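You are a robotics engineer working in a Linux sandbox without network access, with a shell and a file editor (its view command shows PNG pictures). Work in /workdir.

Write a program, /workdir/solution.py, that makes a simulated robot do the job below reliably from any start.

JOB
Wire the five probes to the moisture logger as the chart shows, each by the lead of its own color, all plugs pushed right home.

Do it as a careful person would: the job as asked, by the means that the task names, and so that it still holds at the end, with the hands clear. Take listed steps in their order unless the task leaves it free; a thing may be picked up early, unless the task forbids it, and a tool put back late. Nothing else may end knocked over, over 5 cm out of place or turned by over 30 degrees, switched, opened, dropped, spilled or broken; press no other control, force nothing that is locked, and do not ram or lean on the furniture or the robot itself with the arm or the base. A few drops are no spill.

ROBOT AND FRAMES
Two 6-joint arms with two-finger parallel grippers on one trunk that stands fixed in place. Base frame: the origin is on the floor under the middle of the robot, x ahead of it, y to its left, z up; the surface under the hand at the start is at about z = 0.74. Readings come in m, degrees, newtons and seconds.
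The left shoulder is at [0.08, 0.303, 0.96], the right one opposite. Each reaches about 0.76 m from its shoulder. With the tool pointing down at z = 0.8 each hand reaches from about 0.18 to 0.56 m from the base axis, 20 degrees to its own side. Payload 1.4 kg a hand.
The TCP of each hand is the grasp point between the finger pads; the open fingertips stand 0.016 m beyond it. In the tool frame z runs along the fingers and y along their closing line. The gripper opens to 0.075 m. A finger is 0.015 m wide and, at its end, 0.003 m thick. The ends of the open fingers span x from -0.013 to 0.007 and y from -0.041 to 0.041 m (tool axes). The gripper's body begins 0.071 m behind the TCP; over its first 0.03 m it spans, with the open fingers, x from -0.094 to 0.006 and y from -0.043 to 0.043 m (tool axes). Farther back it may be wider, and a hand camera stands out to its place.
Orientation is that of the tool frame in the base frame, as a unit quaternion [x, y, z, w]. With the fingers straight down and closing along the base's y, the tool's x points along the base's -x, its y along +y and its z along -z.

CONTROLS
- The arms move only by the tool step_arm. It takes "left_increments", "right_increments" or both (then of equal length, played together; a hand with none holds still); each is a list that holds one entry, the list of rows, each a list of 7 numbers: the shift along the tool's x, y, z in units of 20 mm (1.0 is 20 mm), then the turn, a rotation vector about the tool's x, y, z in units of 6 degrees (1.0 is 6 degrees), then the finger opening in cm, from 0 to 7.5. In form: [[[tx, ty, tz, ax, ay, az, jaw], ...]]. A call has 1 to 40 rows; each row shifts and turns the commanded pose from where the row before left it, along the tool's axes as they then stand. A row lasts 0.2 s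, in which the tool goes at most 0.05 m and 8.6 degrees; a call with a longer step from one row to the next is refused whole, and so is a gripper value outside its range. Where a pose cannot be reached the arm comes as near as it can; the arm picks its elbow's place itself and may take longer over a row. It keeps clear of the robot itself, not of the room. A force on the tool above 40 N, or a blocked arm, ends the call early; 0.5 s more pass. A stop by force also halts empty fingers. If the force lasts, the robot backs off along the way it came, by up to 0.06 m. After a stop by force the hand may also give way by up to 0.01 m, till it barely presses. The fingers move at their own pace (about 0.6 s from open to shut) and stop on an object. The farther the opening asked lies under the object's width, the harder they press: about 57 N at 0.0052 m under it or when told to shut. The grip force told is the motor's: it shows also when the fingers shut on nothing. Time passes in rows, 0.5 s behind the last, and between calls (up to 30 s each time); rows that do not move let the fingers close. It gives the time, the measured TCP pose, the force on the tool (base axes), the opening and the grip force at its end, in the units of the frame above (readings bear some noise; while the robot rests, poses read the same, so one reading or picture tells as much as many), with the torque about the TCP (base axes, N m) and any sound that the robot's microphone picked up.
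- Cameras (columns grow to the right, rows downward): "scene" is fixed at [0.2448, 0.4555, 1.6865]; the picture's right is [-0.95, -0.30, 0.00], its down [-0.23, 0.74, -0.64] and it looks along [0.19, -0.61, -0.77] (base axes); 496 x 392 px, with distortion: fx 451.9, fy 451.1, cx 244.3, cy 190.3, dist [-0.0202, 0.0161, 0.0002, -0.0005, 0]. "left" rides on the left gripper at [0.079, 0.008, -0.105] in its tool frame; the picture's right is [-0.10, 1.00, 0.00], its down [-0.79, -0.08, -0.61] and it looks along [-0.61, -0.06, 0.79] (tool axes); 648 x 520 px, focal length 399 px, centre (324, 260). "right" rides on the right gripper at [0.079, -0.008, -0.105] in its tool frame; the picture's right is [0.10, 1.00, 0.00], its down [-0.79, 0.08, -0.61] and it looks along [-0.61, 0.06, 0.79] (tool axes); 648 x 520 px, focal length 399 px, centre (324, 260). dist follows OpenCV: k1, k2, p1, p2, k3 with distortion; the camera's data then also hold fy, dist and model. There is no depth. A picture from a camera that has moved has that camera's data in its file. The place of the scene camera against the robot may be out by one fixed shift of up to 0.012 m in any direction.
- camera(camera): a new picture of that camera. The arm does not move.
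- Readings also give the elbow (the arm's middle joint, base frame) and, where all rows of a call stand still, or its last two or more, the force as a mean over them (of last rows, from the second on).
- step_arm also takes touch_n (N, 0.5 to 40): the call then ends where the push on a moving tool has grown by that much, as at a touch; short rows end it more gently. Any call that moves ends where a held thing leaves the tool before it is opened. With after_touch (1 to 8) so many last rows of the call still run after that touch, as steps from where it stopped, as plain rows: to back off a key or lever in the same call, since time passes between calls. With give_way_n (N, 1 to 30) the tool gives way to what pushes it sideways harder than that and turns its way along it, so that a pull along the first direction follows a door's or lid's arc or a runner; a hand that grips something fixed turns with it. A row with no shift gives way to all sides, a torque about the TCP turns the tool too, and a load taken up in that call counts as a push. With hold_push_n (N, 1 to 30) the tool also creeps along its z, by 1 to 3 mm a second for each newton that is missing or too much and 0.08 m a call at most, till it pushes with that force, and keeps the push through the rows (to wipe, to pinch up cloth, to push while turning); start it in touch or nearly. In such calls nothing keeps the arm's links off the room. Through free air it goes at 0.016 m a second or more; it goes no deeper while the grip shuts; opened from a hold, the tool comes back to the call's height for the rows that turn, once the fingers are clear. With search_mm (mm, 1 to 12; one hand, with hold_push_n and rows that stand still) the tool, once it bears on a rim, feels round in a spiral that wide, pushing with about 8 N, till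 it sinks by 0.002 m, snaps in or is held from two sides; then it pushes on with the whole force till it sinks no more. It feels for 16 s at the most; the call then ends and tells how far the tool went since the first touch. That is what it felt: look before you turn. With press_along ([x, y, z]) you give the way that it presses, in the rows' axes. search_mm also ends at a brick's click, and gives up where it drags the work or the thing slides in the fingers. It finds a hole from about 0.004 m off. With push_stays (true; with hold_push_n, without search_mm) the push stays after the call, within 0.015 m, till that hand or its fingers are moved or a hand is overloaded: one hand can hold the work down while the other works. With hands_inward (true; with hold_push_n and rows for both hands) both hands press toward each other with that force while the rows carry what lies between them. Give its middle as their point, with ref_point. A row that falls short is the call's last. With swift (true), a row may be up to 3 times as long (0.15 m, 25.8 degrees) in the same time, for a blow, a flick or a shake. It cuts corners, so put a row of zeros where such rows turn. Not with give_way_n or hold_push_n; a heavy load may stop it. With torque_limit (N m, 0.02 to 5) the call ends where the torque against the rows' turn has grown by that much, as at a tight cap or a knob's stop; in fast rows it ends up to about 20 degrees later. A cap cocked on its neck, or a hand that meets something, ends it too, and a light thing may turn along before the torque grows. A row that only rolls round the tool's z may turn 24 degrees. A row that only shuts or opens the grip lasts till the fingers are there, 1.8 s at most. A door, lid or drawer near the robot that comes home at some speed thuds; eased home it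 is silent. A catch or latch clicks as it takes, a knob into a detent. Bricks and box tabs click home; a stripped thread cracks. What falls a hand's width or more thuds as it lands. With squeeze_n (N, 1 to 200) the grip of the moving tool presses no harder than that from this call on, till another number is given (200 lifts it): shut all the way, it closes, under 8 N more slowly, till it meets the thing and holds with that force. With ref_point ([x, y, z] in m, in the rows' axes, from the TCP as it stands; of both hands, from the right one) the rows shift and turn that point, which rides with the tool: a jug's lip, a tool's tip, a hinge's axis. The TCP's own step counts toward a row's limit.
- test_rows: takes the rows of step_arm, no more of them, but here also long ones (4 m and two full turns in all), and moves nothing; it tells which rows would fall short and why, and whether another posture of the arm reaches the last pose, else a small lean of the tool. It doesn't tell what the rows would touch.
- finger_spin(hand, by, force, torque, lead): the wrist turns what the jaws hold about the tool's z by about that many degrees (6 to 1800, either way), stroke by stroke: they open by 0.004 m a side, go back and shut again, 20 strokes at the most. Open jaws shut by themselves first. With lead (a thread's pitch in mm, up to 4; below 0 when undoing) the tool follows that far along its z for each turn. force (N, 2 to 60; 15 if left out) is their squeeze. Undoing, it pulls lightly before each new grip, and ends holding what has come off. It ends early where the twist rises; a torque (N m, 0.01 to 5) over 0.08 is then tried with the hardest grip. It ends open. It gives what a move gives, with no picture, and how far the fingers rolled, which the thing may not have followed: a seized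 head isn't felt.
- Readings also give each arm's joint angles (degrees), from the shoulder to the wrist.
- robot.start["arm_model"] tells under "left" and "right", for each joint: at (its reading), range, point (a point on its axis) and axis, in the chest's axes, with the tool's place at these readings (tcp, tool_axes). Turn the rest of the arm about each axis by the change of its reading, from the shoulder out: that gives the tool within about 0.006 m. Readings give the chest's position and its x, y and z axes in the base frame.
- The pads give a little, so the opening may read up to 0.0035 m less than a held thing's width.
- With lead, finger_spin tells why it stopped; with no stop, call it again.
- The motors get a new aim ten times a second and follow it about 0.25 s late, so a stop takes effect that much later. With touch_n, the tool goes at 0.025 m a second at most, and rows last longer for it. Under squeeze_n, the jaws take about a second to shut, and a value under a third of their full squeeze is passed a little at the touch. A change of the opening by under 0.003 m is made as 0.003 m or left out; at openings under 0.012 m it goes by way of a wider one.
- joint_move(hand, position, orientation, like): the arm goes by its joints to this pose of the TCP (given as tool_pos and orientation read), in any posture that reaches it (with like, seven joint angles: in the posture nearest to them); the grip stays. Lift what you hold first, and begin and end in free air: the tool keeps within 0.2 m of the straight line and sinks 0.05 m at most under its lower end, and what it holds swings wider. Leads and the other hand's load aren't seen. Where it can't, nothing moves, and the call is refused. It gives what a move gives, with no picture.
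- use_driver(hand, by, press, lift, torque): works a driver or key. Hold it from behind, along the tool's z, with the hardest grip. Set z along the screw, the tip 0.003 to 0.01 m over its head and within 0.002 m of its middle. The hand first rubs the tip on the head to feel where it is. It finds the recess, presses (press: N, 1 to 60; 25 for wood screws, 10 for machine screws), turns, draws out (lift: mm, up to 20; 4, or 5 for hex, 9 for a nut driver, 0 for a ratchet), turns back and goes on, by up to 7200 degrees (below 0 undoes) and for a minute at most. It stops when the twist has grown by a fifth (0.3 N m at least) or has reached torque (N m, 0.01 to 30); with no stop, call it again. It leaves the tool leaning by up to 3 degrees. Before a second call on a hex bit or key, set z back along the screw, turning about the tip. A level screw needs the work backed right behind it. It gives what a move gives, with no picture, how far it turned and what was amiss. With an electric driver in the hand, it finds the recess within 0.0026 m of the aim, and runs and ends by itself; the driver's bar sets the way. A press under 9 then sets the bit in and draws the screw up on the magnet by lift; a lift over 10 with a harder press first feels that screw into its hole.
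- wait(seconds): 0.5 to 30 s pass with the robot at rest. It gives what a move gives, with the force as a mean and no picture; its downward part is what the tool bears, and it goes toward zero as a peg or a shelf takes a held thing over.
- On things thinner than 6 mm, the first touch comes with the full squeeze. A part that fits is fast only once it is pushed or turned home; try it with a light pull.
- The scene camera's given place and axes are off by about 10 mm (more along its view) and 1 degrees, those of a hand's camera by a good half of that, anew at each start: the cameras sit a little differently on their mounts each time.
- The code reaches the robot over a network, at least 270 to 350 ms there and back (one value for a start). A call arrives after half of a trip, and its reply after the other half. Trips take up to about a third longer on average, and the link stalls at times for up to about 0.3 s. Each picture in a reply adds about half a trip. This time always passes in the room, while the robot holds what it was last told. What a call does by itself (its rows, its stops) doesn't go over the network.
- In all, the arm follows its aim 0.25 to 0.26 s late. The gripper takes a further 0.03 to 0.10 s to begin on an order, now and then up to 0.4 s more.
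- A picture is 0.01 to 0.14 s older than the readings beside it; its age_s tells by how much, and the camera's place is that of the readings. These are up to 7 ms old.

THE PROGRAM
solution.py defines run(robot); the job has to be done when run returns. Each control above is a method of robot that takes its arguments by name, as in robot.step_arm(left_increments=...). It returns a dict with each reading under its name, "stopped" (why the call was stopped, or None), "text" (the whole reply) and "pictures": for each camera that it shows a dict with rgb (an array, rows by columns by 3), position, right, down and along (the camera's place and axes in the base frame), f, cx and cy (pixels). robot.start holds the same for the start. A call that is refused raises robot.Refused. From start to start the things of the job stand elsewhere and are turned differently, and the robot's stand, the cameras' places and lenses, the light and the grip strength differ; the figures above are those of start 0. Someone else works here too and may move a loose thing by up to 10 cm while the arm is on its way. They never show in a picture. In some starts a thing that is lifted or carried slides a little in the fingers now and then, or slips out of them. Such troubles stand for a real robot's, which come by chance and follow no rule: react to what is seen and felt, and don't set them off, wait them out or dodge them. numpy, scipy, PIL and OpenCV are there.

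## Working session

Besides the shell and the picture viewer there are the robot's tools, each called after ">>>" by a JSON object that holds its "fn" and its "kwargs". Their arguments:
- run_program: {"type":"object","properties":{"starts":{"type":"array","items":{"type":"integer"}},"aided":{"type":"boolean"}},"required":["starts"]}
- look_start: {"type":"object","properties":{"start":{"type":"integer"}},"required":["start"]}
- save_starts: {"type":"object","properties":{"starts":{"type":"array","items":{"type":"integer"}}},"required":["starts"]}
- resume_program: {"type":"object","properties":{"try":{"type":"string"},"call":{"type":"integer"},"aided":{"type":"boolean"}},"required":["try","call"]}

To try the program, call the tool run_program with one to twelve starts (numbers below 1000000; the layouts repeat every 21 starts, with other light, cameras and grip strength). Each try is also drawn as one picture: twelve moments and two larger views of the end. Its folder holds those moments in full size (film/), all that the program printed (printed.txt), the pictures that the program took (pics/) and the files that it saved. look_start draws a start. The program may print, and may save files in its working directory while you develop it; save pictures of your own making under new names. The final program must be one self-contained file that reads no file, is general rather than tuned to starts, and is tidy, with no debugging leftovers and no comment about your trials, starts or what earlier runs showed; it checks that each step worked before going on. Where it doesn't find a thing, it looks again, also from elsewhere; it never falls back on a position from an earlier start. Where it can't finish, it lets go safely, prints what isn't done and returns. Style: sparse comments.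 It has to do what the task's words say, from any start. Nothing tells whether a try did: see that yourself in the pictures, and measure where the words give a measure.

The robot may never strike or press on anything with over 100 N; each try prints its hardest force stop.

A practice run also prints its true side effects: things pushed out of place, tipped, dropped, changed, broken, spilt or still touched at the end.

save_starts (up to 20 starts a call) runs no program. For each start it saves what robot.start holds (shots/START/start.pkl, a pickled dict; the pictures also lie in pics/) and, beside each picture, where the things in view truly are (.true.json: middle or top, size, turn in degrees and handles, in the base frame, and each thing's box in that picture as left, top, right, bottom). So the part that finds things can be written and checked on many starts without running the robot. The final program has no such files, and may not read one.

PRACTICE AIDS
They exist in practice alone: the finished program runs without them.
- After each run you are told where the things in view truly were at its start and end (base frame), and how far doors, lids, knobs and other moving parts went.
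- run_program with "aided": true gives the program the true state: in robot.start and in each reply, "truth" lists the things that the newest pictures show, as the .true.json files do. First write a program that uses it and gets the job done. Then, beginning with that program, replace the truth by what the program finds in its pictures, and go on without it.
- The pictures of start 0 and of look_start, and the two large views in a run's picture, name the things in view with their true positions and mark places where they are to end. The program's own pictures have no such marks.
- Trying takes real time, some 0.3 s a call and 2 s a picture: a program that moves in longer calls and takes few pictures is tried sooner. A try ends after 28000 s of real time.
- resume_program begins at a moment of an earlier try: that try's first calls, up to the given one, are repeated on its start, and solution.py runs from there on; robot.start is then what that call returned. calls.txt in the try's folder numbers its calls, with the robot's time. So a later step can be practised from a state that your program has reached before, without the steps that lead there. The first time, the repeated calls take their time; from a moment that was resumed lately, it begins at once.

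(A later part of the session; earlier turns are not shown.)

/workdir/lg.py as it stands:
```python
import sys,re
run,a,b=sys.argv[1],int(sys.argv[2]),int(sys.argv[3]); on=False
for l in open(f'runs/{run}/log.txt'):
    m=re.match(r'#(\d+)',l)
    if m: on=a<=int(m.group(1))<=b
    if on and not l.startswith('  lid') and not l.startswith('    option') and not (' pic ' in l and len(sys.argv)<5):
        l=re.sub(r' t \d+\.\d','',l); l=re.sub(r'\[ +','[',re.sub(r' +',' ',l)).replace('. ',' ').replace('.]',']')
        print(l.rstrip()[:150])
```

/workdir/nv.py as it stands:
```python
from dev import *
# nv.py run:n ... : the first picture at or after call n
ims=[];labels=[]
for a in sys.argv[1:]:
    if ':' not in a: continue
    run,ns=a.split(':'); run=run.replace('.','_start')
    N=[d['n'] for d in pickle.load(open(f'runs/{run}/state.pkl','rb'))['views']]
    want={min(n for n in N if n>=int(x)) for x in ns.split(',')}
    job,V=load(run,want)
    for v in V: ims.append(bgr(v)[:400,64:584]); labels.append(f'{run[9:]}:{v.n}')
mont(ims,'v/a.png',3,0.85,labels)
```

```bash
cd /workdir; python3 dg.py 022_start17; tail -60 runs/022_start17/log.txt | cut -c1-220
```

```text
== runs/022_start17
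51 y (373,643>79)(326,652>79)v1 port:19.4 GL[180,0,0][-3,-3,1] put[396,453] HO
74 y (395,491>-118)v1 port:3.5 GL[0,0,0][0,-1,3] 82 W 54 49 34 21 19 HO 20 Ht2...pppppp SEATED
133 y (358,607>88)v1 probe:4.8 GL[-25,0,8][-2,-2,3] 76 W 52 40 25 23 21 Ht1...pp SEATED
183 b (323,108>101)(368,118>102)v1 port:2.0 GL[0,0,15][0,-1,2] 68 W 46 43 13 11 HO 14 14 Ht1...pppppp SEATED
242 b (389,669>82)v1 probe:inf GL[180,8,0][0,2,0] put[396,463]
260 b (397,494>-40)v1 probe:1.3 GL[0,0,15][-2,2,2] 69 W 52 48 28 26? 22 22 Ht2...pppppp SEATED
315 g (603,396>73)(650,384>75)v1 port:10.9 GL[0,-6,0][1,-4,4] 84 W 54? 35 38 38 40 75 W 51 41 27 24 22 HO 24 Ht2...pppppppp SEATED
394 g (346,651>94)v1 probe:9.3 GL[-25,0,0][1,0,3] 82 W 47 47? 49? 71 W 28 26 27 27 Ht3..pp SEATED
447 r (586,34>75)(633,23>75)v1 port:inf GR[180,8,-41][0,-5,0] MISS
465 r (590,36>78)(631,23>74)v1 port:inf GR[180,16,-41][6,-1,3] MISS
481 r (586,35>76)(632,27>74)v1 port:inf tr0.28 r (588,36>79)(633,28>77)v3 port:inf GRc[180,0,-36][4,-6,2] HO
510 r (585,-97>-2)v1 port:inf GR[180,0,-24] unseen[6,2,6] put[366,111] HO
532 r (369,88>93)v1 port:2.9 GL[0,0,15][-2,0,1] 72 W 53 27 22 20 HO 20 Ht1...pppppp SEATED
590 r v1 probe:inf tr0.3 tr0.43 r (392,-48>-20)v6 probe:inf GL[180,-8,-12][2,-1,1] put[380,122]
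624 r (390,91>39)v1 probe:1.2 GL[0,0,15][-2,-2,3] 67 W 46 45 41? 24 24 Ht1....pppppp SEATED
679 w (515,755>86)(571,746>77)v1 port:inf GL[160,24,-24] ! replan 22.7[0,-4,-2] STOP@693 MISS
696 w (558,747>71)(578,745>69)v1 port:inf tr0.2 tr0.37 w (568,741>81)(552,750>74)v6 port:inf GLc[180,8,-36][2,-1,2] HO STOP@723 ! LOST
726 w (621,491>37)(594,534>59)v2 port:inf GL[160,8,-24][2,-1,2] put[366,111] HO
751 w (366,81>49)v1 port:4.5 GL[0,0,15][-2,-1,3] 67 W 45 48 19 16 HO 17 Ht1....pppp SEATED
808 w v1 probe:inf tr0.46 w (398,5>-73)v3 probe:inf GR[-40,0,0] unseen
826 w (395,10>-72)v1 probe:32.9 tr0.31 tr0.44 w (391,13>-72)v6 probe:30.6 GLc[180,0,0][1,1,3] DRAW
860 w (356,-38>-96)v1 probe:4.1 GL[12,0,15][-2,0,2] 67 W 54? 54 20 15 16 Ht2...p SEATED
  held 884 white alpha 54.0 [-2.4 -0.1] score 6.2 TRUE 64
#885 left t 1932.8 p [381.  159.7 810.7] lag [-1.3 -1.3  0.9  2.6  4.2 -0.5] F [ 3.2 -5.8 -1.8] open 12.5 9.2 elbow 112.5 112.6 
  stage 0.8
#886 pic left p [381.  159.7 810.7]
  held 886 white alpha 54.0 [-2.1 -0.1] score 6.8 TRUE -26/58
#887 left t 1935.3 p [381.5 174.6 812.8] lag [-0.8 -1.1  1.1  1.8  2.6 -0.4] F [ 3.7 -3.3 -1.6] open 12.5 5.1 elbow 112.8 112.7 
  stage 1.0
#888 pic left p [381.5 174.6 812.8]
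  held 888 white alpha 20.0 [-0.8 -0.4] score 7.1 TRUE 12/16
#889 left t 1937.0 p [379.5 153.6 812.6] lag [ 0.1  1.  -1.1  0.   0.4  0.8] F [-6.   2.3  0.6] open 12.5 5.2 elbow 110.6 110.5 
#890 left t 1938.2 p [381.8 152.5 813.1] lag [ 0.1  0.7 -0.5 -0.   0.1  0.3] F [-6.3  2.4 -0.1] open 11.8 57.0 elbow 110.0 109.9 
#891 left t 1940.0 p [382.5 131.4 862.4] lag [ 0.2 -1.3 -0.8  0.6 -0.4  0.5] F [-0.6  0.5 -3.8] open 11.8 56.6 elbow 102.5 102.4 
#892 pic left p [383.7 133.7 862.4]
  held 892 white alpha 15.0 [-1.8 -0.1] score 8.7 TRUE 14/16
#893 left t 1945.5 p [464.6  -9.1 866.1] lag [ 0.2  0.8  1.  -0.9  0.3  0.4] F [ 2.  -1.1  2.9] open 11.8 57.3 elbow 44.4 44.5 
#894 pic left p [464.6  -9.1 866.1]
  held 894 white alpha 16.0 [-1.8 -0.4] score 6.8 TRUE 13/17
  hole 894 [-0.5  1.   0. ] seat 3.2 true [0.475, -0.009, 0.857] tilt 2 yaw -64.0
#895 left t 1947.6 p [474.3  -9.  858.8] lag [-0.3  0.9 -0.  -1.   0.3 -0.4] F [-5.6  4.1  0.7] open 11.8 56.6 elbow 42.2 42.0 
#896 left t 1949.0 p [469.5 -11.3 847.8] lag [-0.1  1.7 -0.5  0.2  0.1 -0.1] F [-1.1  1.6  2.2] open 11.8 56.8 elbow 42.2 42.3 
#897 left t 1950.4 p [468.8 -11.  844.9] lag [-0.   1.8 -0.2 -0.  -0.  -0. ] F [-7.2  4.7  1.7] open 11.8 57.0 elbow 42.2 42.3 
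#898 left t 1951.8 p [468.8 -11.1 844.8] lag [-0.   2.2 -0.2 -0.  -0.  -0. ] F [0.4 0.6 5.1] open 11.8 57.0 elbow 42.2 42.3 
#899 pic left p [468.8 -11.1 844.8]
  offset 899 [4.2 3. ] score 0.83 shift [-1.3 -1.3] tip [ 4.2 -1.9 -0.6] true [0.48, -0.01, 0.836] tilt 1 yaw -64.0
#900 left t 1953.7 p [469.1 -11.5 846.4] lag [-0.1 -1.5  0.2 -0.3 -0.  -0. ] F [ 8.  -5.5 -0.2] open 11.8 56.7 elbow 42.2 41.9 
  steer [ 9.2 -7.8]
#901 left t 1955.7 p [466.4 -11.3 845.6] lag [-0.1  0.1 -0.6  1.3 -1.  -0. ] F [-1.7  1.5 -0.8] open 11.8 56.4 elbow 42.2 42.3 
  steer [ 4.2 -3.1]
#902 left t 1957.7 p [462.7 -11.  845.5] lag [-0.   0.2 -0.5  1.2 -0.6 -0. ] F [ 5.4 -4.4  1.4] open 11.8 57.0 elbow 42.2 42.6 
  steer [-3.2  3.7]
#903 left t 1959.7 p [464.9 -11.  845.5] lag [ 0.1 -0.2  0.2 -0.8  0.8 -0. ] F [-1.  -0.1  0.5] open 11.8 56.5 elbow 42.2 42.3 
  steer [ 0.8 -0.5]
#904 left t 1961.7 p [464.2 -11.4 845.5] lag [-0.1  0.1 -0.4  0.8 -0.  -0. ] F [ 2.  -0.8  0.5] open 11.8 57.2 elbow 42.2 42.5 
#905 left t 1963.1 p [464.1 -11.7 844.7] lag [ 0.   1.   0.4 -0.4  0.2 -0. ] F [-2.   1.1  1.8] open 11.8 57.1 elbow 42.2 41.9 
#906 pic left p [464.1 -11.7 844.7]
  offset 906 [ 0.1 -0.5] score 0.73 shift [-1.5 -1.8] tip [-1.3 -2.6 -0.7] true [0.475, -0.01, 0.836] tilt 0 yaw -64.0
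#907 left t 1965.3 p [463.   -9.5 833.9] lag [ 0.1  4.4  2.5  2.3  0.2 -0. ] F [-1.1 -0.4 11.6] open 11.8 57.0 elbow 42.6 42.4 
  pressed -10.9
#908 pic left p [463.   -9.5 833.9]
  offset 908 [-4.7 -0.5] score 0.48 shift [-5.4  3.1] tip [ -2.8   0.1 -11.6] true [0.475, -0.009, 0.827] tilt 1 yaw -64.0
#909 left t 1967.1 p [462.7  -9.2 827.9] lag [-0.   6.4  3.1  2.5  0.2 -0.1] F [-4.9  3.4 15.9] open 11.8 57.0 elbow 43.1 43.1 ['heard: snap']
  push 16 0 0 True
#910 left t 1968.9 p [463.8 -11.  831.7] lag [-0.1  0.4  0.2  0.1  0.  -0.1] F [ 4.  -3.4  2.6] open 11.8 56.9 elbow 42.9 42.9 
  pushed True
SEATED white probe
#911 left t 1970.6 p [463.8 -11.2 831.9] lag [-0.1  0.3  0.3 -0.   0.  -0.1] F [-0.5  0.2 -0.1] open 23.8 0.1 elbow 42.9 42.7 
#912 left t 1972.3 p [467.1 -13.6 875.9] lag [-0.1  2.5 -3.   2.7  0.  -0. ] F [-9.1  7.6 -2.1] open 23.8 0.0 elbow 32.7 32.7 
#913 left t 1976.5 p [410.8 296.2 939.4] lag [-0.4 -3.5  0.2  3.3  1.4 -0.5] F [10.5 -0.4 -5.3] open 1.1 57.2 elbow 77.3 77.3 
#914 pic left p [410.8 296.2 939.4]
#915 left t 1980.6 p [417.2 270.7 937.6] lag [-0.2 -3.2 -0.5  2.7 -0.9  0.4] F [10.2 -0.9 -5.5] open 1.0 57.2 elbow 81.4 81.4 
#916 pic left p [417.2 270.7 937.6]
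#917 left t 1987.0 p [426.1 312.6 939.6] lag [-0.3 -0.8 -2.2  1.8  2.  -0.8] F [-10.5   0.  -10.9] open 1.1 57.2 elbow 77.5 77.5 
#918 pic left p [426.1 312.6 939.6]
  lid 914 0.23 [-1.6 -2.7] share 0.69
  lid wide 0.23 [-1.6 -2.7] 0
  lid 916 0.3 [-2.4 -3.2] share 0.72
  lid wide 0.3 [-2.4 -3.2] 0
  lid 918 0.26 [-0.3 -2.5] share 0.69
  lid wide 0.26 [-0.3 -2.5] 0
#919 left t 1997.9 p [ 205.3  532.4 1010.9] lag [-1.1 -4.9 -3.  -5.   2.7 -0. ] F [  6.9   3.8 -13.5] open 1.0 57.6 elbow 98.3 98.2 
```

```bash
cd /workdir; python3 dg.py 022_start9 022_start14 022_start15 022_start10 022_start11 | cut -c1-260
```

```text
== runs/022_start9
58 y (321,39>99)(369,48>96)v1 port:7.5 GR[-25,0,15][-2,-2,2] 68 W 50 42 34 26 26 HO 26 Ht1...pp SEATED
118 y (400,56>78)v1 probe:inf GL[0,0,0][0,1,4] put[385,-69]
139 y (432,27>114)v1 probe:16.1 GR[0,-6,-15][4,-4,2] 102? W 11? 54? 45 49 54 65 W 44 29 32 20 21 20 Ht3....ppp SEATED
219 b (330,-450>69)(376,-466>70)v1 port:3.6 GR[0,0,15][-1,-4,2] 67 W 40 24 22 HO 24 Ht2...pppp SEATED
272 b (372,129>86)v1 probe:inf GL[0,0,0][1,1,4] put[385,-69]
293 b (425,41>111)v1 probe:11.9 GR[0,-6,0][1,-2,3] 86 W 35 25 44 W 50 43? 46? 25 25 H-t3 sock 26 Ht3..pppppp SEATED
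357 g (599,-213>93)(647,-209>91)v1 port:7.6 GR[0,-6,8][-6,3,4] 75 W 47 38 30 23 25 HO 22 23 Ht1...p SEATED
414 g (375,102>84)v1 probe:18.4 GL[0,0,0][-2,-1,5] put[385,-69]
435 g (400,-36>-88)v1 probe:4.9 GR[0,0,15][-2,2,1] 67 W 41? 20? 22? 19 19 19 FAILED put[385,-69]
473 g (369,-4>-113)v1 probe:5.2 GR[0,0,8][-1,2,1] 75 W 21? 23? -5? 19 19 19 FAILED put[385,-69]
509 g (383,1>-114)v1 probe:9.7 GR[0,0,0][1,2,3] 84 W 53? 34? 52? 69 W 27? 25? 32? 17 17 17 FAILED put[385,-69]
559 g (392,-25>-84)v1 probe:5.0 GR[0,0,15][-3,-1,0] 67 W 31? 34? 23? 21 21 21 FAILED put[385,-69]
596 g (387,-29>-70)v1 probe:4.9 GR[0,0,15][-2,0,1] 68 W 25? 22? -3? 25 24 25 FAILED put[385,-69]
632 g (401,-22>-77)v1 probe:5.0 GR[0,0,15][-2,0,1] 68 W 25? 17? 13? 18 24 23 FAILED put[385,-69]
668 g (399,-23>-94)v1 probe:5.1 GR[0,0,8][-1,2,2] 74 W 20? 39? -1? 26 27 Ht1..p SEATED
708 r (577,-448>85)(625,-451>-95)v1 port:8.9 GR[-12,6,15] unseen
712 r (578,-447>84)(626,-451>-94)v1 port:10.1 GR[0,-6,-8][-1,5,3] 95 W 50? 15? 3? 82 W 7 39 W 1? 1 3 6 HO 8 Ht1...pppppp SEATED
790 r (397,-629>-80)v1 probe:6.1 GR[25,0,8][-3,2,0] 78 W 44 41 19 16 16 Ht2....pp SEATED
842 w (716,58>79)(763,52>69)v2 port:inf tr0.3 w (712,58>78)(759,49>79)v3 port:inf GRc[0,15,-44] unseen
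854 w (716,59>78)(763,50>79)v1 port:inf tr0.29 w (720,57>77)(759,49>78)v3 port:inf GRc[-140,0,-44][4,-3,4] MISS
877 w (719,59>78)(767,51>76)v1 port:inf tr0.24 tr0.46 w (768,49>80)(719,57>79)v6 port:inf GRc[0,-15,-44] unseen
893 w (717,60>77)(764,51>77)v1 port:inf tr0.27 w (719,57>79)(760,56>79)v3 port:inf GRc[-160,15,-44][2,0,3] MISS
916 w (719,60>76)(767,52>79)v1 port:inf tr0.28 w (719,57>78)(759,49>78)v3 port:inf GRc[-140,0,-44][-1,-4,1] MISS
936 w (719,61>69)(766,50>81)v1 port:inf tr0.21 tr0.47 w (759,49>78)(712,58>79)v6 port:inf GRc[180,15,-36][3,1,2] MISS
== runs/022_start14
54 y (406,135>87)(455,132>81)v1 port:10.1 GR[-25,0,15][-2,3,2] 68 W 42 30 25 22 HO 24 Ht1....pp SEATED
117 y (476,-495>-88)v1 probe:3.5 GR[0,6,8][1,-2,5] 74 W 49 39 43 2 0 FAILED put NONE
150 y (446,-421>141)v2 probe:4.7 GR[25,0,8][-3,0,5] 74? W 46 30 18 17 18 Ht8..ppppppppppppp STOP@203p STOP@205p 18? 16? 44? FAILED put[413,-381]
219 y (438,-414>112)v1 probe:1.3 GR[0,0,8][-3,-1,5] 90? W 19? 20? 18? 13? 35? 11? FAILED put[398,-382]
258 y (442,-396>146)v1 probe:6.9 GR[0,0,-8] unseen
262 y (441,-396>146)v1 probe:22.1 tr0.4 y (443,-398>142)v3 probe:22.6 GR[0,0,0][0,0,6] put[398,-382]
288 y (432,-388>139)v1 probe:26.1 tr0.24 tr0.4 y (432,-386>142)v6 probe:26.2 GRc[180,0,0][-3,1,4] DRAW
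319 y (417,-501>-157)v1 probe:2.1 GR[0,0,8][-2,-1,-8] MISS
333 y (418,-502>-156)v1 probe:22.2 tr0.26 tr0.46 y (419,-503>-156)v6 probe:22.2 GR[0,0,0][0,-1,-7] MISS
359 y (421,-505>-152)v1 probe:42.2 tr0.28 tr0.42 y (420,-505>-158)v6 probe:42.2 GRc[0,-8,-36][5,-2,3] DRAW
390 b (414,-394>133)(420,-480>-127)v1 port:2.7 GR[0,0,8][-2,0,5] 74 W 49 50? 35? 37 W 38 W 40 HO 42 H-t1 40 H-t3 39 H-t4 40 H-t1 41 39 H-t3 37 H-t2 39 H-t1 39 H-t0 42 FAILED put[443,-391] HO
480 b v1 port:inf tr0.03 logger logger tr0.15 tr0.43 b (483,-508>-76)(626,-756>-44)v9 port:inf GR[140,0,-24] unseen
502 b (627,-754>-41)v2 port:inf tr0.13 tr0.21 tr0.42 b (625,-756>-43)v9 port:inf GRc[0,0,-24][3,-1,6] HO
547 b (422,-6>-15)(444,7>87)v1 port:15.5 GR[0,0,22][-2,-3,1] 76 W 54 54 52 36 29 29 HO logger 30 H-t1 30 Ht2...p SEATED
604 b (473,-67>68)v1 probe:13.7 GR[-25,-6,8][-2,1,4] 75 W 43? 31? 20? 19 19 19 FAILED put[460,-231]
647 b (441,-229>168)v1 probe:5.4 GR[0,0,0][-2,-3,1] 82 W 54 52 52 51 52 70 W 40 32 31 33 Ht5..pppppp SEATED
707 g (668,-132>70)(712,-150>66)v1 port:inf GR[180,24,-41][6,0,-1] MISS
722 g (667,-132>69)(707,-148>62)v1 port:inf tr0.3 g (666,-135>67)(706,-151>60)v3 port:inf GRc[0,0,-44] unseen
732 g (667,-132>61)(708,-149>59)v1 port:inf GR[160,24,-24][0,2,-2] STOP@745 MISS
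749 g (670,-131>69)(706,-148>53)v1 port:inf tr0.27 g (667,-130>68)(706,-146>60)v3 port:inf GRc[180,0,-44] unseen[2,1,0] MISS
769 g (669,-132>66)(710,-148>59)v1 port:inf tr0.13 tr0.19 tr0.29 g (668,-134>66)(707,-150>62)v9 port:inf GRc[180,15,-24][4,3,3] MISS
807 g (669,-132>63)(710,-148>64)v1 port:inf tr0.09 tr0.22 tr0.4 g (667,-130>67)(706,-146>62)v9 port:inf GRc[180,8,-24] unseen
834 r (661,-468>73)(707,-482>71)v1 port:inf GR[180,24,-12][3,2,2] put[447,-219] HO
860 logger r (443,-190>-41)v1 port:4.1 GR[0,0,22][-3,2,3] 61 W 48 34 27 20? 20 HO 20 Ht1...p SEATED
912 r (467,-163>93)v1 probe:1.6 GR[0,0,8][-3,0,5] 75 W 30 29 44 32 18 14 14 14 FAILED put[426,-223]
954 r (464,-210>-148)v1 probe:4.2 GR[0,0,-8] unseen
958 r (461,-208>-141)v1 probe:24.2 tr0.12 logger tr0.44 r (455,-202>-120)v6 probe:21.3 GRc[180,0,0][0,0,8] DRAW
988 r v1 probe:inf logger tr0.25 tr0.44 r (421,-249>-137)v6 probe:3.6 GR[-25,0,8][-1,0,4] 80 W 52 46 41 30 13? 14 14 13 FAILED put[424,-223]
1041 r (468,-206>-160)v1 probe:24.5 tr0.12 logger tr0.42 r (468,-205>20)v6 probe:inf GR[180,0,-12][1,0,5] put[439,-232]
1072 logger r (411,-195>148)v1 probe:3.9 GR[0,0,0][0,0,5] 82 W 49 46 40 47 43 69 W 48 43 33 25 27 32 27 Ht7.................ppppp SEATED
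1214 w (593,252>79)(640,243>80)v1 port:inf GL[180,8,0][-4,0,4] put[457,-217] HO
1238 w (465,-180>-72)v1 port:4.7 GR[0,0,15][-3,1,3] 67 W 48 32 20 18 HO 19 Ht1....ppp SEATED
1302 w (445,-136>93)v1 probe:4.0 GR[0,0,15][-3,-1,4] 67 W 48 52 37 44? 27 27 Ht1...p SEATED
== runs/022_start15
57 y (312,717>78)(355,706>78)v1 port:inf GL[180,0,-12][1,-1,3] put[378,462] HO
79 y (374,492>-56)v1 port:2.5 GL[0,0,15][-2,0,4] 67 W 51 43 30 20 17 HO 19 Ht3...pppppp SEATED
139 y (369,-13>-81)v1 probe:4.6 GL[25,0,15][-3,-1,2] 69 W 41 32 24 22 24 Ht2..ppp SEATED
187 b (318,81>61)(360,57>59)v1 port:4.0 GL[0,0,15][-1,-3,1] 67 W 48 44 29 21 20 HO 22 Ht3.....pppppp SEATED
257 b v1 probe:inf tr0.33 tr0.44 b (344,682>88)v6 probe:8.3 GL[-25,0,8][-1,2,4] 78 W 49 44 29 19 19 19 Ht0..p SEATED
313 g (583,388>95)(629,394>96)v1 port:8.8 GL[0,-6,-8][3,-1,5] 95? W 41? 40? 41 93 W 54 53? 52? 69 W 39 25 33 HO 34 Ht4....pppppp SEATED
401 g (338,668>85)v1 probe:7.3 GL[-25,0,22][0,2,4] 62 W 42 35 24 23 23 Ht1..pppp STOP@443pp SEATED
448 r (594,89>91)(641,94>96)v1 port:12.6 GL[0,-12,-15][0,5,4] 104? W 51? 23? 43? 56 56? 53? FAILED put[368,121] HO
488 r (371,88>117)v1 port:3.2 GL[0,0,15][-1,-2,1] 67 W 51 45 28 17 13 HO 14 Ht2...pppppp SEATED
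545 r v1 probe:inf tr0.38 tr0.44 r (390,-60>-86)v6 probe:5.0 GL[25,0,8][-2,-3,1] 77 W 20? 30? 24? 31 29 Ht4.....p SEATED
613 w (616,663>107)(572,647>109)v2 port:inf GL[0,-31,12][-2,0,1] put[368,121] HO STOP@636 ! LOST
639 w (373,85>45)v3 port:4.6 GL[0,0,15][-2,-1,2] 70 W 54? 50 29? 28 HO 28 Ht3...pppppp SEATED
698 w (388,-40>-82)v1 probe:5.4 GL[25,0,15][-3,2,2] 70 W 33? 52? 45 40 37? 12 12 13 FAILED put[368,131]
744 w (388,43>-157)v1 probe:7.9 GL[0,0,0][0,-1,4] 85 W 34? 54? 7? 56 W 42? 38? 48? 32 34 Ht3..pp STOP@797p STOP@799p STOP@801pp SEATED
== runs/022_start10
54 y (374,129>71)(420,115>70)v1 port:inf GL[0,0,0][1,0,5] put[376,-81] HO
79 y (380,-46>-77)v1 port:3.2 GR[0,0,15][-3,1,0] 77 W 44 38 25 19 HO 22 Ht1....pppppp SEATED
143 y (392,35>79)v1 probe:6.4 GR[-25,0,8][-3,2,3] 75 W 49 23 37 W 20 35 32 Ht5....................... 33 32 Ht3..............p SEATED
362 b (361,-486>98)(408,-475>98)v1 port:3.8 GR[0,0,15][-1,-2,0] 68 W 46 30 23 22 HO 21 Ht1..ppp SEATED
410 b (380,118>83)v1 probe:inf GL[0,0,0][2,1,5] put[391,-90]
432 b (400,-35>-114)v1 probe:6.8 GR[0,0,-8][1,-2,3] 104? W 41 FAILED put NONE
458 b (603,-167>12)v2 probe:inf GR[180,0,-24] unseen
464 b v1 probe:inf tr0.23 tr0.43 b (478,-53>-140)v6 probe:inf GRc[180,0,12][-2,1,1] DRAW
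494 b (420,105>21)v1 probe:inf GL[180,0,-33][4,-3,5] put[376,-91]
515 b (411,-73>-125)v1 probe:2.3 GR[0,6,8] unseen
521 b (412,-74>-122)v1 probe:22.3 tr0.25 tr0.33 tr0.29 b (408,-77>-127)v9 probe:22.3 GLc[0,0,0][-1,2,5] DRAW
561 b (418,-56>-108)v1 probe:26.5 tr0.25 tr0.4 b (417,-54>-112)v6 probe:26.6 GRc[0,0,0][-2,-1,3] DRAW
594 b (324,89>164)v1 probe:2.9 GR[0,0,8][-2,0,0] 74 W 19? 14? 13? 15 18 Ht1..pp SEATED
640 g (609,-131>51)(650,-157>55)v1 port:inf GR[-160,0,-24][4,-2,4] put[381,-441] HO
662 g (378,-471>114)v1 port:4.5 GR[0,0,8][-1,-2,2] 75 W 49 37 18 15 HO 18 18 Ht1...pp SEATED
715 g (356,91>79)v1 probe:inf GL[0,0,0][0,0,5] put[391,-90]
737 g (361,-55>16)v1 probe:inf GL[0,0,0][-2,1,1] put[391,-90]
762 g (369,-73>116)v1 probe:12.2 GR[0,0,-15] unseen
768 g (369,-74>112)v1 probe:32.3 tr0.29 tr0.4 g (369,-76>112)v6 probe:32.2 GRc[0,0,0][0,0,9] DRAW
800 g v1 probe:inf tr0.28 tr0.4 g (403,-68>26)v6 probe:inf GL[0,0,0][-3,1,4] put[391,-90]
840 g (382,-51>-160)v1 probe:10.9 GR[0,0,0][0,1,3] 82 W 53 47 41 41 43 32 26 27 26 FAILED put[391,-90]
885 g (404,-59>-123)v1 probe:10.5 GR[0,0,0][0,3,3] 86 W 37? 53 47 35 44 46 Ht8.. STOP@925p STOP@927p STOP@929p STOP@931p STOP@933p STOP@935p STOP@937p STOP@939p STOP@941p STOP@943p STOP@945p STOP@947p STOP@949p STOP@951p STOP@953p 47 44 44 H-t5 44 H-t5 43 H-t4
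979 g v1 probe:inf tr0.32 tr0.43 g (454,-246>-144)v6 probe:inf GRc[180,0,0][1,0,8] DRAW
1008 r (657,-438>90)(705,-438>90)v1 port:inf GR[180,24,0][-3,-1,1] put[381,-441] HO
1029 r (381,-478>114)v1 port:3.6 GR[0,0,8][-2,-2,2] 75 W 49 39 18 15 HO 15 Ht2...p SEATED
1079 r (378,-653>-91)v1 probe:6.2 GR[12,0,8][-2,1,0] 77 W 45 42 24 22 23 Ht1..pp SEATED
1120 w (568,177>113)(613,196>111)v1 port:inf GL[0,0,-24][6,0,5] put[390,-80] HO STOP@1142
1145 w v1 port:inf tr0.21 tr0.33 w v6 port:inf GRc[0,0,0][2,0,4] MISS
1173 w v1 port:inf tr0.2 tr0.43 w v6 port:inf GLc[0,0,0][-2,-1,6] HO
1209 w (430,213>77)v1 port:inf GR[180,0,-41] unseen
1216 w (429,214>78)(489,203>28)v1 port:inf GL[180,0,0][0,-2,6] put[390,-80] HO
1242 w v1 port:inf tr0.09 tr0.32 w (583,153>-7)v6 port:inf GL[180,8,-24][4,3,5] put[390,-80] HO
== runs/022_start11
56 y (397,174>109)(440,192>110)v1 port:17.1 GL[0,-8,0][1,-3,5] put[387,-40] HO
81 y (390,-6>-98)v1 port:3.8 GR[0,0,8][-1,0,2] 88 W 52 48 25 20 HO 21 Ht1...pp SEATED
132 y (443,113>53)v1 probe:inf GL[-140,0,-41] unseen[1,-3,6] MISS
149 y (453,115>68)v1 probe:inf tr0.44 y v3 probe:inf GLc[0,0,0][2,1,6] DRAW
178 y (389,94>58)v1 probe:inf GL[0,0,0][-1,-1,6] put[372,-50]
199 y (367,6>132)v1 probe:1.7 GR[0,0,8][-3,1,3] 77 W 52 40 23 21 21 Ht1.....ppp SEATED
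265 b (325,-406>87)(373,-408>87)v1 port:2.6 GR[0,0,15][-1,-2,2] 68 W 45 35 22 19 HO 17 Ht3...pppppp SEATED
320 b (414,140>81)v1 probe:13.8 GL[0,0,8][-3,-1,6] 75 W 44? 53? 50? 56 FAILED put[372,-50]
356 sock b v1 probe:inf tr0.33 tr0.43 b (359,60>-138)v6 probe:4.8 GR[0,0,0][1,-2,3] 82 W 54 54 54 54 54 61 W 48? 50? 43? 26 26 Ht1...pppppp SEATED
445 g (658,-243>102)(704,-232>100)v1 port:19.7 GR[0,-24,0][5,-1,2] put[373,-400] HO
466 g (371,-435>121)v1 port:11.4 GR[0,0,-8][2,-2,4] 92 W 52? 53 49? 85 W 37 54 54 54 53 68 W 51 47 40 36 27 24 HO 24 Ht6...pppppp SEATED
557 g (398,196>79)v1 probe:15.5 GL[0,0,0][2,-1,7] put[387,-50]
580 g (421,37>154)v1 probe:13.1 GR[-25,0,-15][-1,3,2] 103? W 48 54 53 44 31 28 28 29 FAILED put[387,-50]
622 g (418,44>-54)v1 probe:7.5 GR[0,6,15][-2,0,1] 67 W 49? 31? 52? 37 38 Ht5.. STOP@659p STOP@661p STOP@663p STOP@665p STOP@667p STOP@669p STOP@671p STOP@673p STOP@675p STOP@677p SEATED
681 r (639,-442>-98)(687,-448>81)v1 port:17.0 GR[0,16,0] unseen
685 r (640,-444>82)(688,-450>82)v1 port:36.3 GR[180,31,0] unseen
690 r (639,-444>82)(687,-450>-96)v1 port:36.3 tr0.2 tr0.47 r (636,-445>80)(684,-451>80)v6 port:35.3 GR[180,16,0][0,-1,2] put[373,-400] HO
724 r (370,-430>116)v1 port:9.8 GR[0,0,-8][1,-2,4] 90 W 52? 53? 48? 80 W 54 49 44 36 24 19 HO 20 Ht3...ppppppp SEATED
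800 r (365,-615>-87)v1 probe:8.2 GR[25,0,0][-2,0,3] 82 W 54 54 53 67 W 47? 22? 35? 14 13 Ht0...pppp SEATED
864 w (643,93>108)(688,106>107)v1 port:inf GL[0,-8,-41] unseen
870 w (644,92>105)(689,105>108)v1 port:inf GL[0,-24,-41] unseen
875 w (643,93>105)(689,106>106)v1 port:inf tr0.35 w (644,91>106)(690,104>106)v3 port:inf GLc[-20,0,-44] unseen
886 w (644,92>106)(689,106>105)v1 port:inf tr0.42 w (645,91>106)(690,104>105)v3 port:inf GL[0,-8,-41] unseen
897 w (644,92>106)(690,105>108)v1 port:inf tr0.42 w (645,91>106)(690,105>106)v3 port:inf GLc[180,-8,-44][6,0,3] MISS
920 w (640,91>106)(689,105>107)v1 port:inf tr0.35 w (641,90>105)(690,105>106)v3 port:inf GLc[-40,0,-44][4,2,3] MISS
```

```bash
cd /workdir; ls runs/022_start9 | grep -v ^ck; python3 lg.py 022_start9 842 935 | grep -v "^#.*pic" | cut -c1-170 | head -120
```

```text
calls.txt
film
film.png
log.txt
pics
printed.txt
solution.py
state.pkl
#842 right p [497.6 -255.5 887.7] lag [-0 -1.3 -1.2 1.3 0.1 -0 ] F [-0.1 -0.5 -3.1] open 23.5 0.0 elbow 81.7 81.8
CHECKPOINT 842
#843 right p [569.1 -22 902.5] lag [0.2 1.4 0.6 -0.6 -0.5 -0 ] F [0 0.2 3.7] open 75.0 0.1 elbow 61.4 61.8
#845 right p [260.7 -618.4 919.6] lag [0 -1.7 1.4 0.2 -0.6 -0.4] F [4.5 -7.4 0.4] open 75.0 0.1 elbow 75.0 75.0
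located white [716.5 58.4 746.5][18.5 98.3] [763.9 52.3 746.5][34.4 93.9] 2 views TRUE [715 75 746]90 [762 68 746]90
plan white port inf
#847 right p [551.9 -33.1 923 ] lag [0.2 1.7 -0.9 -0.4 0.5 -0.3] F [-5.2 -3.1 0.5] open 0.0 32.7 elbow 69.2 69.3
#849 right p [611 -64.1 946.7] lag [-0.4 1.4 -1.2 1 -0.5 -0.8] F [-9.8 -4.7 -2.5] open 0.0 32.9 elbow 64.0 64.1
#851 right p [552.6 32 935.1] lag [0.5 -1.4 0.4 -0.4 0.7 0.7] F [5.6 3 0.4] open 0.0 32.9 elbow 66.6 66.5
 traced white [848, 850, 852] 119 0.3
located white [712.7 58.9 746.5][19.8 98 ] [759.3 49.6 746.5][18.5 98.3] 3 views TRUE [715 75 746]90 [762 68 746]90
plan white port inf
 by cord right [679.3 0.1 796.8] 15.92 15.93 0.24
grasp right 0.002 [679.3 0.1 796.8] cost 15.9 [0 15 -44] 0.022
#854 right p [631.6 -37.8 853.7] lag [-0.5 1.4 0.2 -0.7 -0.7 -0.3] F [-0.3 0.2 3.4] open 22.0 0.1 elbow 66.9 67.0
 seen 855 None
CHECKPOINT 854
#856 right p [568.1 -17.8 896.7] lag [0.3 0 1.8 -0.8 0.6 0.3] F [3.4 1.8 1.8] open 74.8 0.1 elbow 61.4 61.5
located white [716.2 59.3 746.5][19.2 98.1] [763.4 50.7 746.5][18.3 98.3] 1 views TRUE [715 75 746]90 [762 68 746]90
plan white port inf
#858 right p [551 -36.2 909 ] lag [-0.4 -2.2 1.6 -1.5 -0.7 -0.6] F [9.6 6.8 1.8] open 0.0 37.9 elbow 68.3 68.5
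#860 right p [609.3 -59.9 947 ] lag [-0.3 1.3 -0.9 0.7 -0.5 -0.5] F [-10.4 -4.9 -2.4] open 0.0 38.1 elbow 63.5 63.7
#862 right p [551.7 33.6 933.1] lag [0.3 -1.8 0.8 -0.7 0.5 0.8] F [11.7 5.5 1.2] open 0.0 37.5 elbow 66.2 66.1
 traced white [859, 861, 863] 104 0.29
located white [720 57.5 746.5][21.7 97.6] [759.5 49.7 746.5][19.5 98.1] 3 views TRUE [715 75 746]90 [762 68 746]90
plan white port inf
 by cord right [686.6 -62.2 742 ] 16.68 15.93 0.01
grasp right 0.002 [686.6 -62.2 742 ] cost 16.7 [-140 0 -44] 0.030999026535611554
#865 right p [647 -103.7 800.6] lag [-0.3 0.8 1.8 -2 -0.8 -0.4] F [1.3 0.9 2.8] open 31.0 0.0 elbow 65.1 65.0
 seen 866 (array([-7.9, 1.1, 0 ]), array([14.1, 99 ]))
#867 right p [655.2 -77.2 776.6] lag [0.2 1.3 -1 -0.8 0.5 0.5] F [-11.3 -3.9 2.4] open 31.0 0.1 elbow 59.1 59.1
 seen 868 (array([-2.5, 0.4, 0 ]), array([14.1, 99 ]))
#869 right p [661.9 -76.9 770.1] lag [0.3 1.2 -0.8 -0.6 0.6 0.5] F [-12.1 -4.2 2.9] open 31.0 0.1 elbow 56.8 56.7
#870 right p [661.2 -74.4 769.9] lag [0.3 1.8 -1.2 1.1 -0.6 -0.1] F [-4.8 -1.7 2.1] open 31.0 0.1 elbow 56.6 56.7
#871 right p [668.2 -71.2 756.7] lag [0.4 1.5 -1.3 0.9 0.5 0.6] F [-13.8 -5.9 1.8] open 31.0 0.1 elbow 51.5 51.8
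#872 right p [667.1 -72.3 751.1] lag [0.1 1.2 0 -0.1 0.3 0 ] F [-8.1 -2.8 3.2] open 31.0 0.1 elbow 51.4 51.5
#873 right p [667.3 -72.4 750.8] lag [0 1.5 -0.1 -0 0 -0 ] F [-6.9 -2 3 ] open 31.0 0.1 elbow 51.3 51.4
 off [4.3 -2.7 3.6]
#874 right p [667 -71.9 750.7] lag [0 1.4 0.1 -0.2 0.2 -0.1] F [-6.4 -1.9 3.6] open 0.0 10.1 elbow 51.3 51.2
#875 right p [667 -71.9 750.7] lag [0 1.4 0.1 -0.2 0.2 -0.1] F [-6.9 -2.8 3.6] open 0.0 9.8 elbow 51.3 51.2
 holds False 0.0
#876 right p [667.9 -72.5 750.2] lag [-0 1.5 -0.3 0.4 -0.3 -0.1] F [-10 -3 3.7] open 24.0 0.0 elbow 51.3 51.7
#877 right p [666.6 -74.4 792.6] lag [0.1 -1.7 -1.4 1 -0.1 0 ] F [-1 -0.7 -4.1] open 24.0 0.0 elbow 50.2 50.3
CHECKPOINT 877
#878 right p [570.4 -23.2 886 ] lag [0 -0.4 0.9 -1.3 0.5 0.6] F [2.7 1.3 0.5] open 74.8 0.1 elbow 59.4 59.4
located white [719.4 59.6 746.5][20.1 98 ] [767.2 51.4 746.5][23.7 97.1] 1 views TRUE [715 75 746]90 [762 68 746]90
plan white port inf
#880 right p [551.9 -36.5 911 ] lag [-0.4 -1.2 0.3 -0.8 -0.7 0.2] F [5.6 4.1 0.1] open 38.7 0.0 elbow 68.5 68.5
#882 right p [612.9 -60 946.1] lag [-0.2 1 -0.6 0.4 -0.3 -0.4] F [-10.7 -5.7 -2.8] open 0.0 0.1 elbow 62.0 61.9
#884 right p [556 34.6 933.6] lag [0.3 -2.2 1.6 -1.3 0.5 0.6] F [9.7 5.3 0.2] open 0.0 0.2 elbow 64.1 63.9
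 traced white [881, 883, 885] 106 0.24
#886 right p [579.8 -112.3 944.3] lag [-0.3 0.9 0.1 -0 -0.6 -0.4] F [-11.4 -3.4 -4 ] open 0.0 0.0 elbow 52.1 52.2
#888 right p [636.1 -142.4 967 ] lag [-0.3 0.6 0.3 0.2 -0.5 -0.6] F [-13.5 -3.8 -3.5] open 0.0 0.0 elbow 43.6 43.8
#890 right p [591.8 -42.8 954.2] lag [0.4 -1.7 0.5 -0.5 0.4 0.6] F [7.5 2 1.1] open 0.0 0.0 elbow 48.6 48.9
 traced white [881, 883, 885, 887, 889, 891] 268 0.46
located white [768.5 49.4 746.5][17.3 98.5] [719.9 57.6 746.5][18 98.4] 6 views TRUE [715 75 746]90 [762 68 746]90
plan white port inf
 by cord right [683.5 -145.9 742 ] 11.25 15.93 0.26
grasp right 0.002 [683.5 -145.9 742 ] cost 11.2 [-0 -15 -44] 0.022
#893 right p [636.6 -114.1 800.8] lag [-0.3 1.2 1.1 -1.4 0.9 -0.3] F [0.3 0 2.1] open 22.0 0.1 elbow 54.3 54.2
 seen 894 None
CHECKPOINT 893
#895 right p [568.8 -48.3 888.3] lag [0.2 0.5 -0.3 -0.4 -0.8 -0.5] F [2.5 0.8 1.1] open 74.8 0.0 elbow 78.2 78.4
located white [717.2 60.7 746.5][22.1 97.5] [764.1 51.3 746.5][21.4 97.7] 1 views TRUE [715 75 746]90 [762 68 746]90
plan white port inf
#897 right p [550.7 -34.5 917.9] lag [0.4 1.6 -1.6 0.8 -0.4 0.5] F [-6.2 -3.8 -1 ] open 43.8 0.0 elbow 69.2 69.2
#899 right p [612.5 -61.1 947.1] lag [-0.5 1.2 -0.7 0.8 -0.6 -0.5] F [-7 -3.7 -1.1] open 0.0 14.0 elbow 62.8 62.8
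#901 right p [552.6 33.7 932.3] lag [0.4 -1.6 0.3 -0.5 0.5 0.4] F [6.1 2.4 0 ] open 0.0 14.5 elbow 65.8 65.9
 traced white [898, 900, 902] 90 0.27
located white [719.6 57.4 746.5][18.4 98.3] [760.9 56.3 746.5][17.6 98.4] 3 views TRUE [715 75 746]90 [762 68 746]90
plan white port inf
 by cord right [692.8 -32.4 742 ] 18.69 15.93 0.04
grasp right 0.002 [692.8 -32.4 742 ] cost 18.7 [-160 15 -44] 0.02662512525369093
#904 right p [651.1 -77.4 797.4] lag [-0.3 1 0.7 -1 -0.6 -0.6] F [-0.5 0.5 3.1] open 27.1 0.0 elbow 66.7 66.9
 seen 905 (array([-2.9, 0.5, 0 ]), array([18.2, 98.3]))
#906 right p [665.2 -48.8 776.8] lag [0.1 1.3 -1 0.6 0.7 0.5] F [-11.4 -4.3 3 ] open 27.1 0.1 elbow 56.4 56.4
 seen 907 (array([-2.5, 0.5, 0 ]), array([18.2, 98.3]))
#908 right p [670.7 -50.5 769.6] lag [-0.2 1.2 -0.9 0.6 0.5 0.4] F [-13.5 -6.4 1.8] open 27.1 0.0 elbow 54.0 53.8
#909 right p [668.5 -45.2 768 ] lag [0.3 1.9 -1.8 1.1 -0.7 -0.6] F [-11 -5.4 2.2] open 27.1 0.0 elbow 53.8 53.9
#910 right p [677.7 -41.9 757.5] lag [0.2 1.4 -0.8 0.4 0.3 0.3] F [-13.4 -6.4 2.4] open 27.1 0.1 elbow 47.4 47.3
#911 right p [677.7 -42.7 754.3] lag [0.1 1.6 -0 0.1 0.2 0 ] F [-6.2 -2.4 4.1] open 27.1 0.1 elbow 47.1 47.2
#912 right p [677.4 -43 753.7] lag [0 2.4 -0.5 0.2 0 -0 ] F [-12.3 -3.8 4.8] open 27.1 0.4 elbow 47.2 47.5
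 off [2.5 -0.4 2.6]
#913 right p [677.2 -42.7 750.2] lag [0 1.6 0.6 -0.4 0.2 -0.1] F [-14.6 -5.9 4.7] open 0.0 8.2 elbow 46.2 46.4
#914 right p [677.2 -42.7 750.2] lag [0 1.6 0.6 -0.4 0.2 -0.1] F [-15 -6.5 4.6] open 0.0 8.4 elbow 46.2 46.4
 holds False 0.0
#915 right p [685.1 -46.1 753.7] lag [0.4 1.5 0.6 1.2 -0.4 0.2] F [-6.1 -3.5 4.2] open 24.0 0.1 elbow 46.1 46.3
#916 right p [684.7 -45.7 796.5] lag [0.3 -1.6 -1.6 1.7 -0.4 0.3] F [-0.5 -0.4 -4 ] open 24.0 0.0 elbow 45.3 45.4
CHECKPOINT 916
#917 right p [567.6 -24 877.2] lag [-0 -0.5 -0.8 -0.1 0.4 0.2] F [2.2 1 -0.4] open 75.0 0.0 elbow 61.1 61.3
located white [719.6 60.6 746.5][23.9 97.1] [767.7 52.1 746.5][17.6 98.4] 1 views TRUE [715 75 746]90 [762 68 746]90
plan white port inf
#919 right p [553.5 -35 910.3] lag [-0.4 -1.5 0.6 -0.7 -0.6 -0.5] F [9.6 6.5 1 ] open 40.9 0.1 elbow 68.0 68.0
#921 right p [612.2 -59.3 945.7] lag [-0.3 1.5 -1.7 1.3 -0.4 -0.7] F [-9.6 -4.7 -2.8] open 0.0 10.6 elbow 62.6 62.7
#923 right p [554.7 34.6 934.8] lag [0.4 -1.6 0.6 -0.8 0.6 0.5] F [3.8 1.3 0 ] open 0.0 11.3 elbow 64.6 64.5
 traced white [920, 922, 924] 96 0.28
located white [719.2 57.2 746.5][20 98] [759.6 49.8 746.5][20.3 97.9] 3 views TRUE [715 75 746]90 [762 68 746]90
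plan white port inf
 by cord right [685.7 -66.3 742 ] 36.69 15.93 0.01
grasp right 0.002 [685.7 -66.3 742 ] cost 36.7 [-140 0 -44] 0.030999026535611554
#926 right p [641.2 -105.7 798.9] lag [-0.3 1.4 0.1 -0.8 -0.6 -0.4] F [1.1 0 2.8] open 31.0 0.1 elbow 69.7 69.8
 seen 927 (array([-9.8, 2 , 0 ]), array([20., 98]))
#928 right p [652.7 -76.1 778.2] lag [-0 1.3 -1 -0.2 0.4 0.3] F [-11.3 -3.8 2.3] open 31.0 0.0 elbow 62.9 62.9
 seen 929 (array([-4.9, 1 , 0 ]), array([20., 98]))
#930 right p [651 -79.7 767.6] lag [-0.1 1.7 -2 0 0.4 0.5] F [-10.2 -3.3 2.1] open 31.0 0.0 elbow 62.8 63.0
#931 right p [661.9 -68.5 757.6] lag [0.4 1.3 -0.6 0.5 0.6 0.5] F [-12.6 -5.7 2.3] open 31.0 0.1 elbow 56.6 56.6
#932 right p [663.8 -73.7 756.6] lag [0.1 1.4 0.1 -0.3 0.1 0 ] F [-7.2 -3.6 2.5] open 31.0 0.1 elbow 56.4 56.3
 off [-1.4 -3.6 1 ]
#933 right p [662.8 -74.5 753.6] lag [0.1 1.2 -0.1 -0.1 0.1 -0 ] F [-8.7 -3.3 1.5] open 0.0 11.7 elbow 56.4 56.5
#934 right p [662.8 -74.5 753.5] lag [0.1 1.2 -0.1 -0.1 0.1 -0 ] F [-8.4 -2.7 2 ] open 0.0 11.8 elbow 56.4 56.5
 holds False 0.0
#935 right p [662.9 -74.4 753.5] lag [0.1 1.2 -0 -0.1 0.1 -0 ] F [-8.5 -2.1 2.8] open 24.0 0.2 elbow 56.4 56.4
```

```bash
cd /workdir; python3 nv.py 022.9:843,853,866,868,906,908,926,928,948 && echo ok
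```

```text
ok
```

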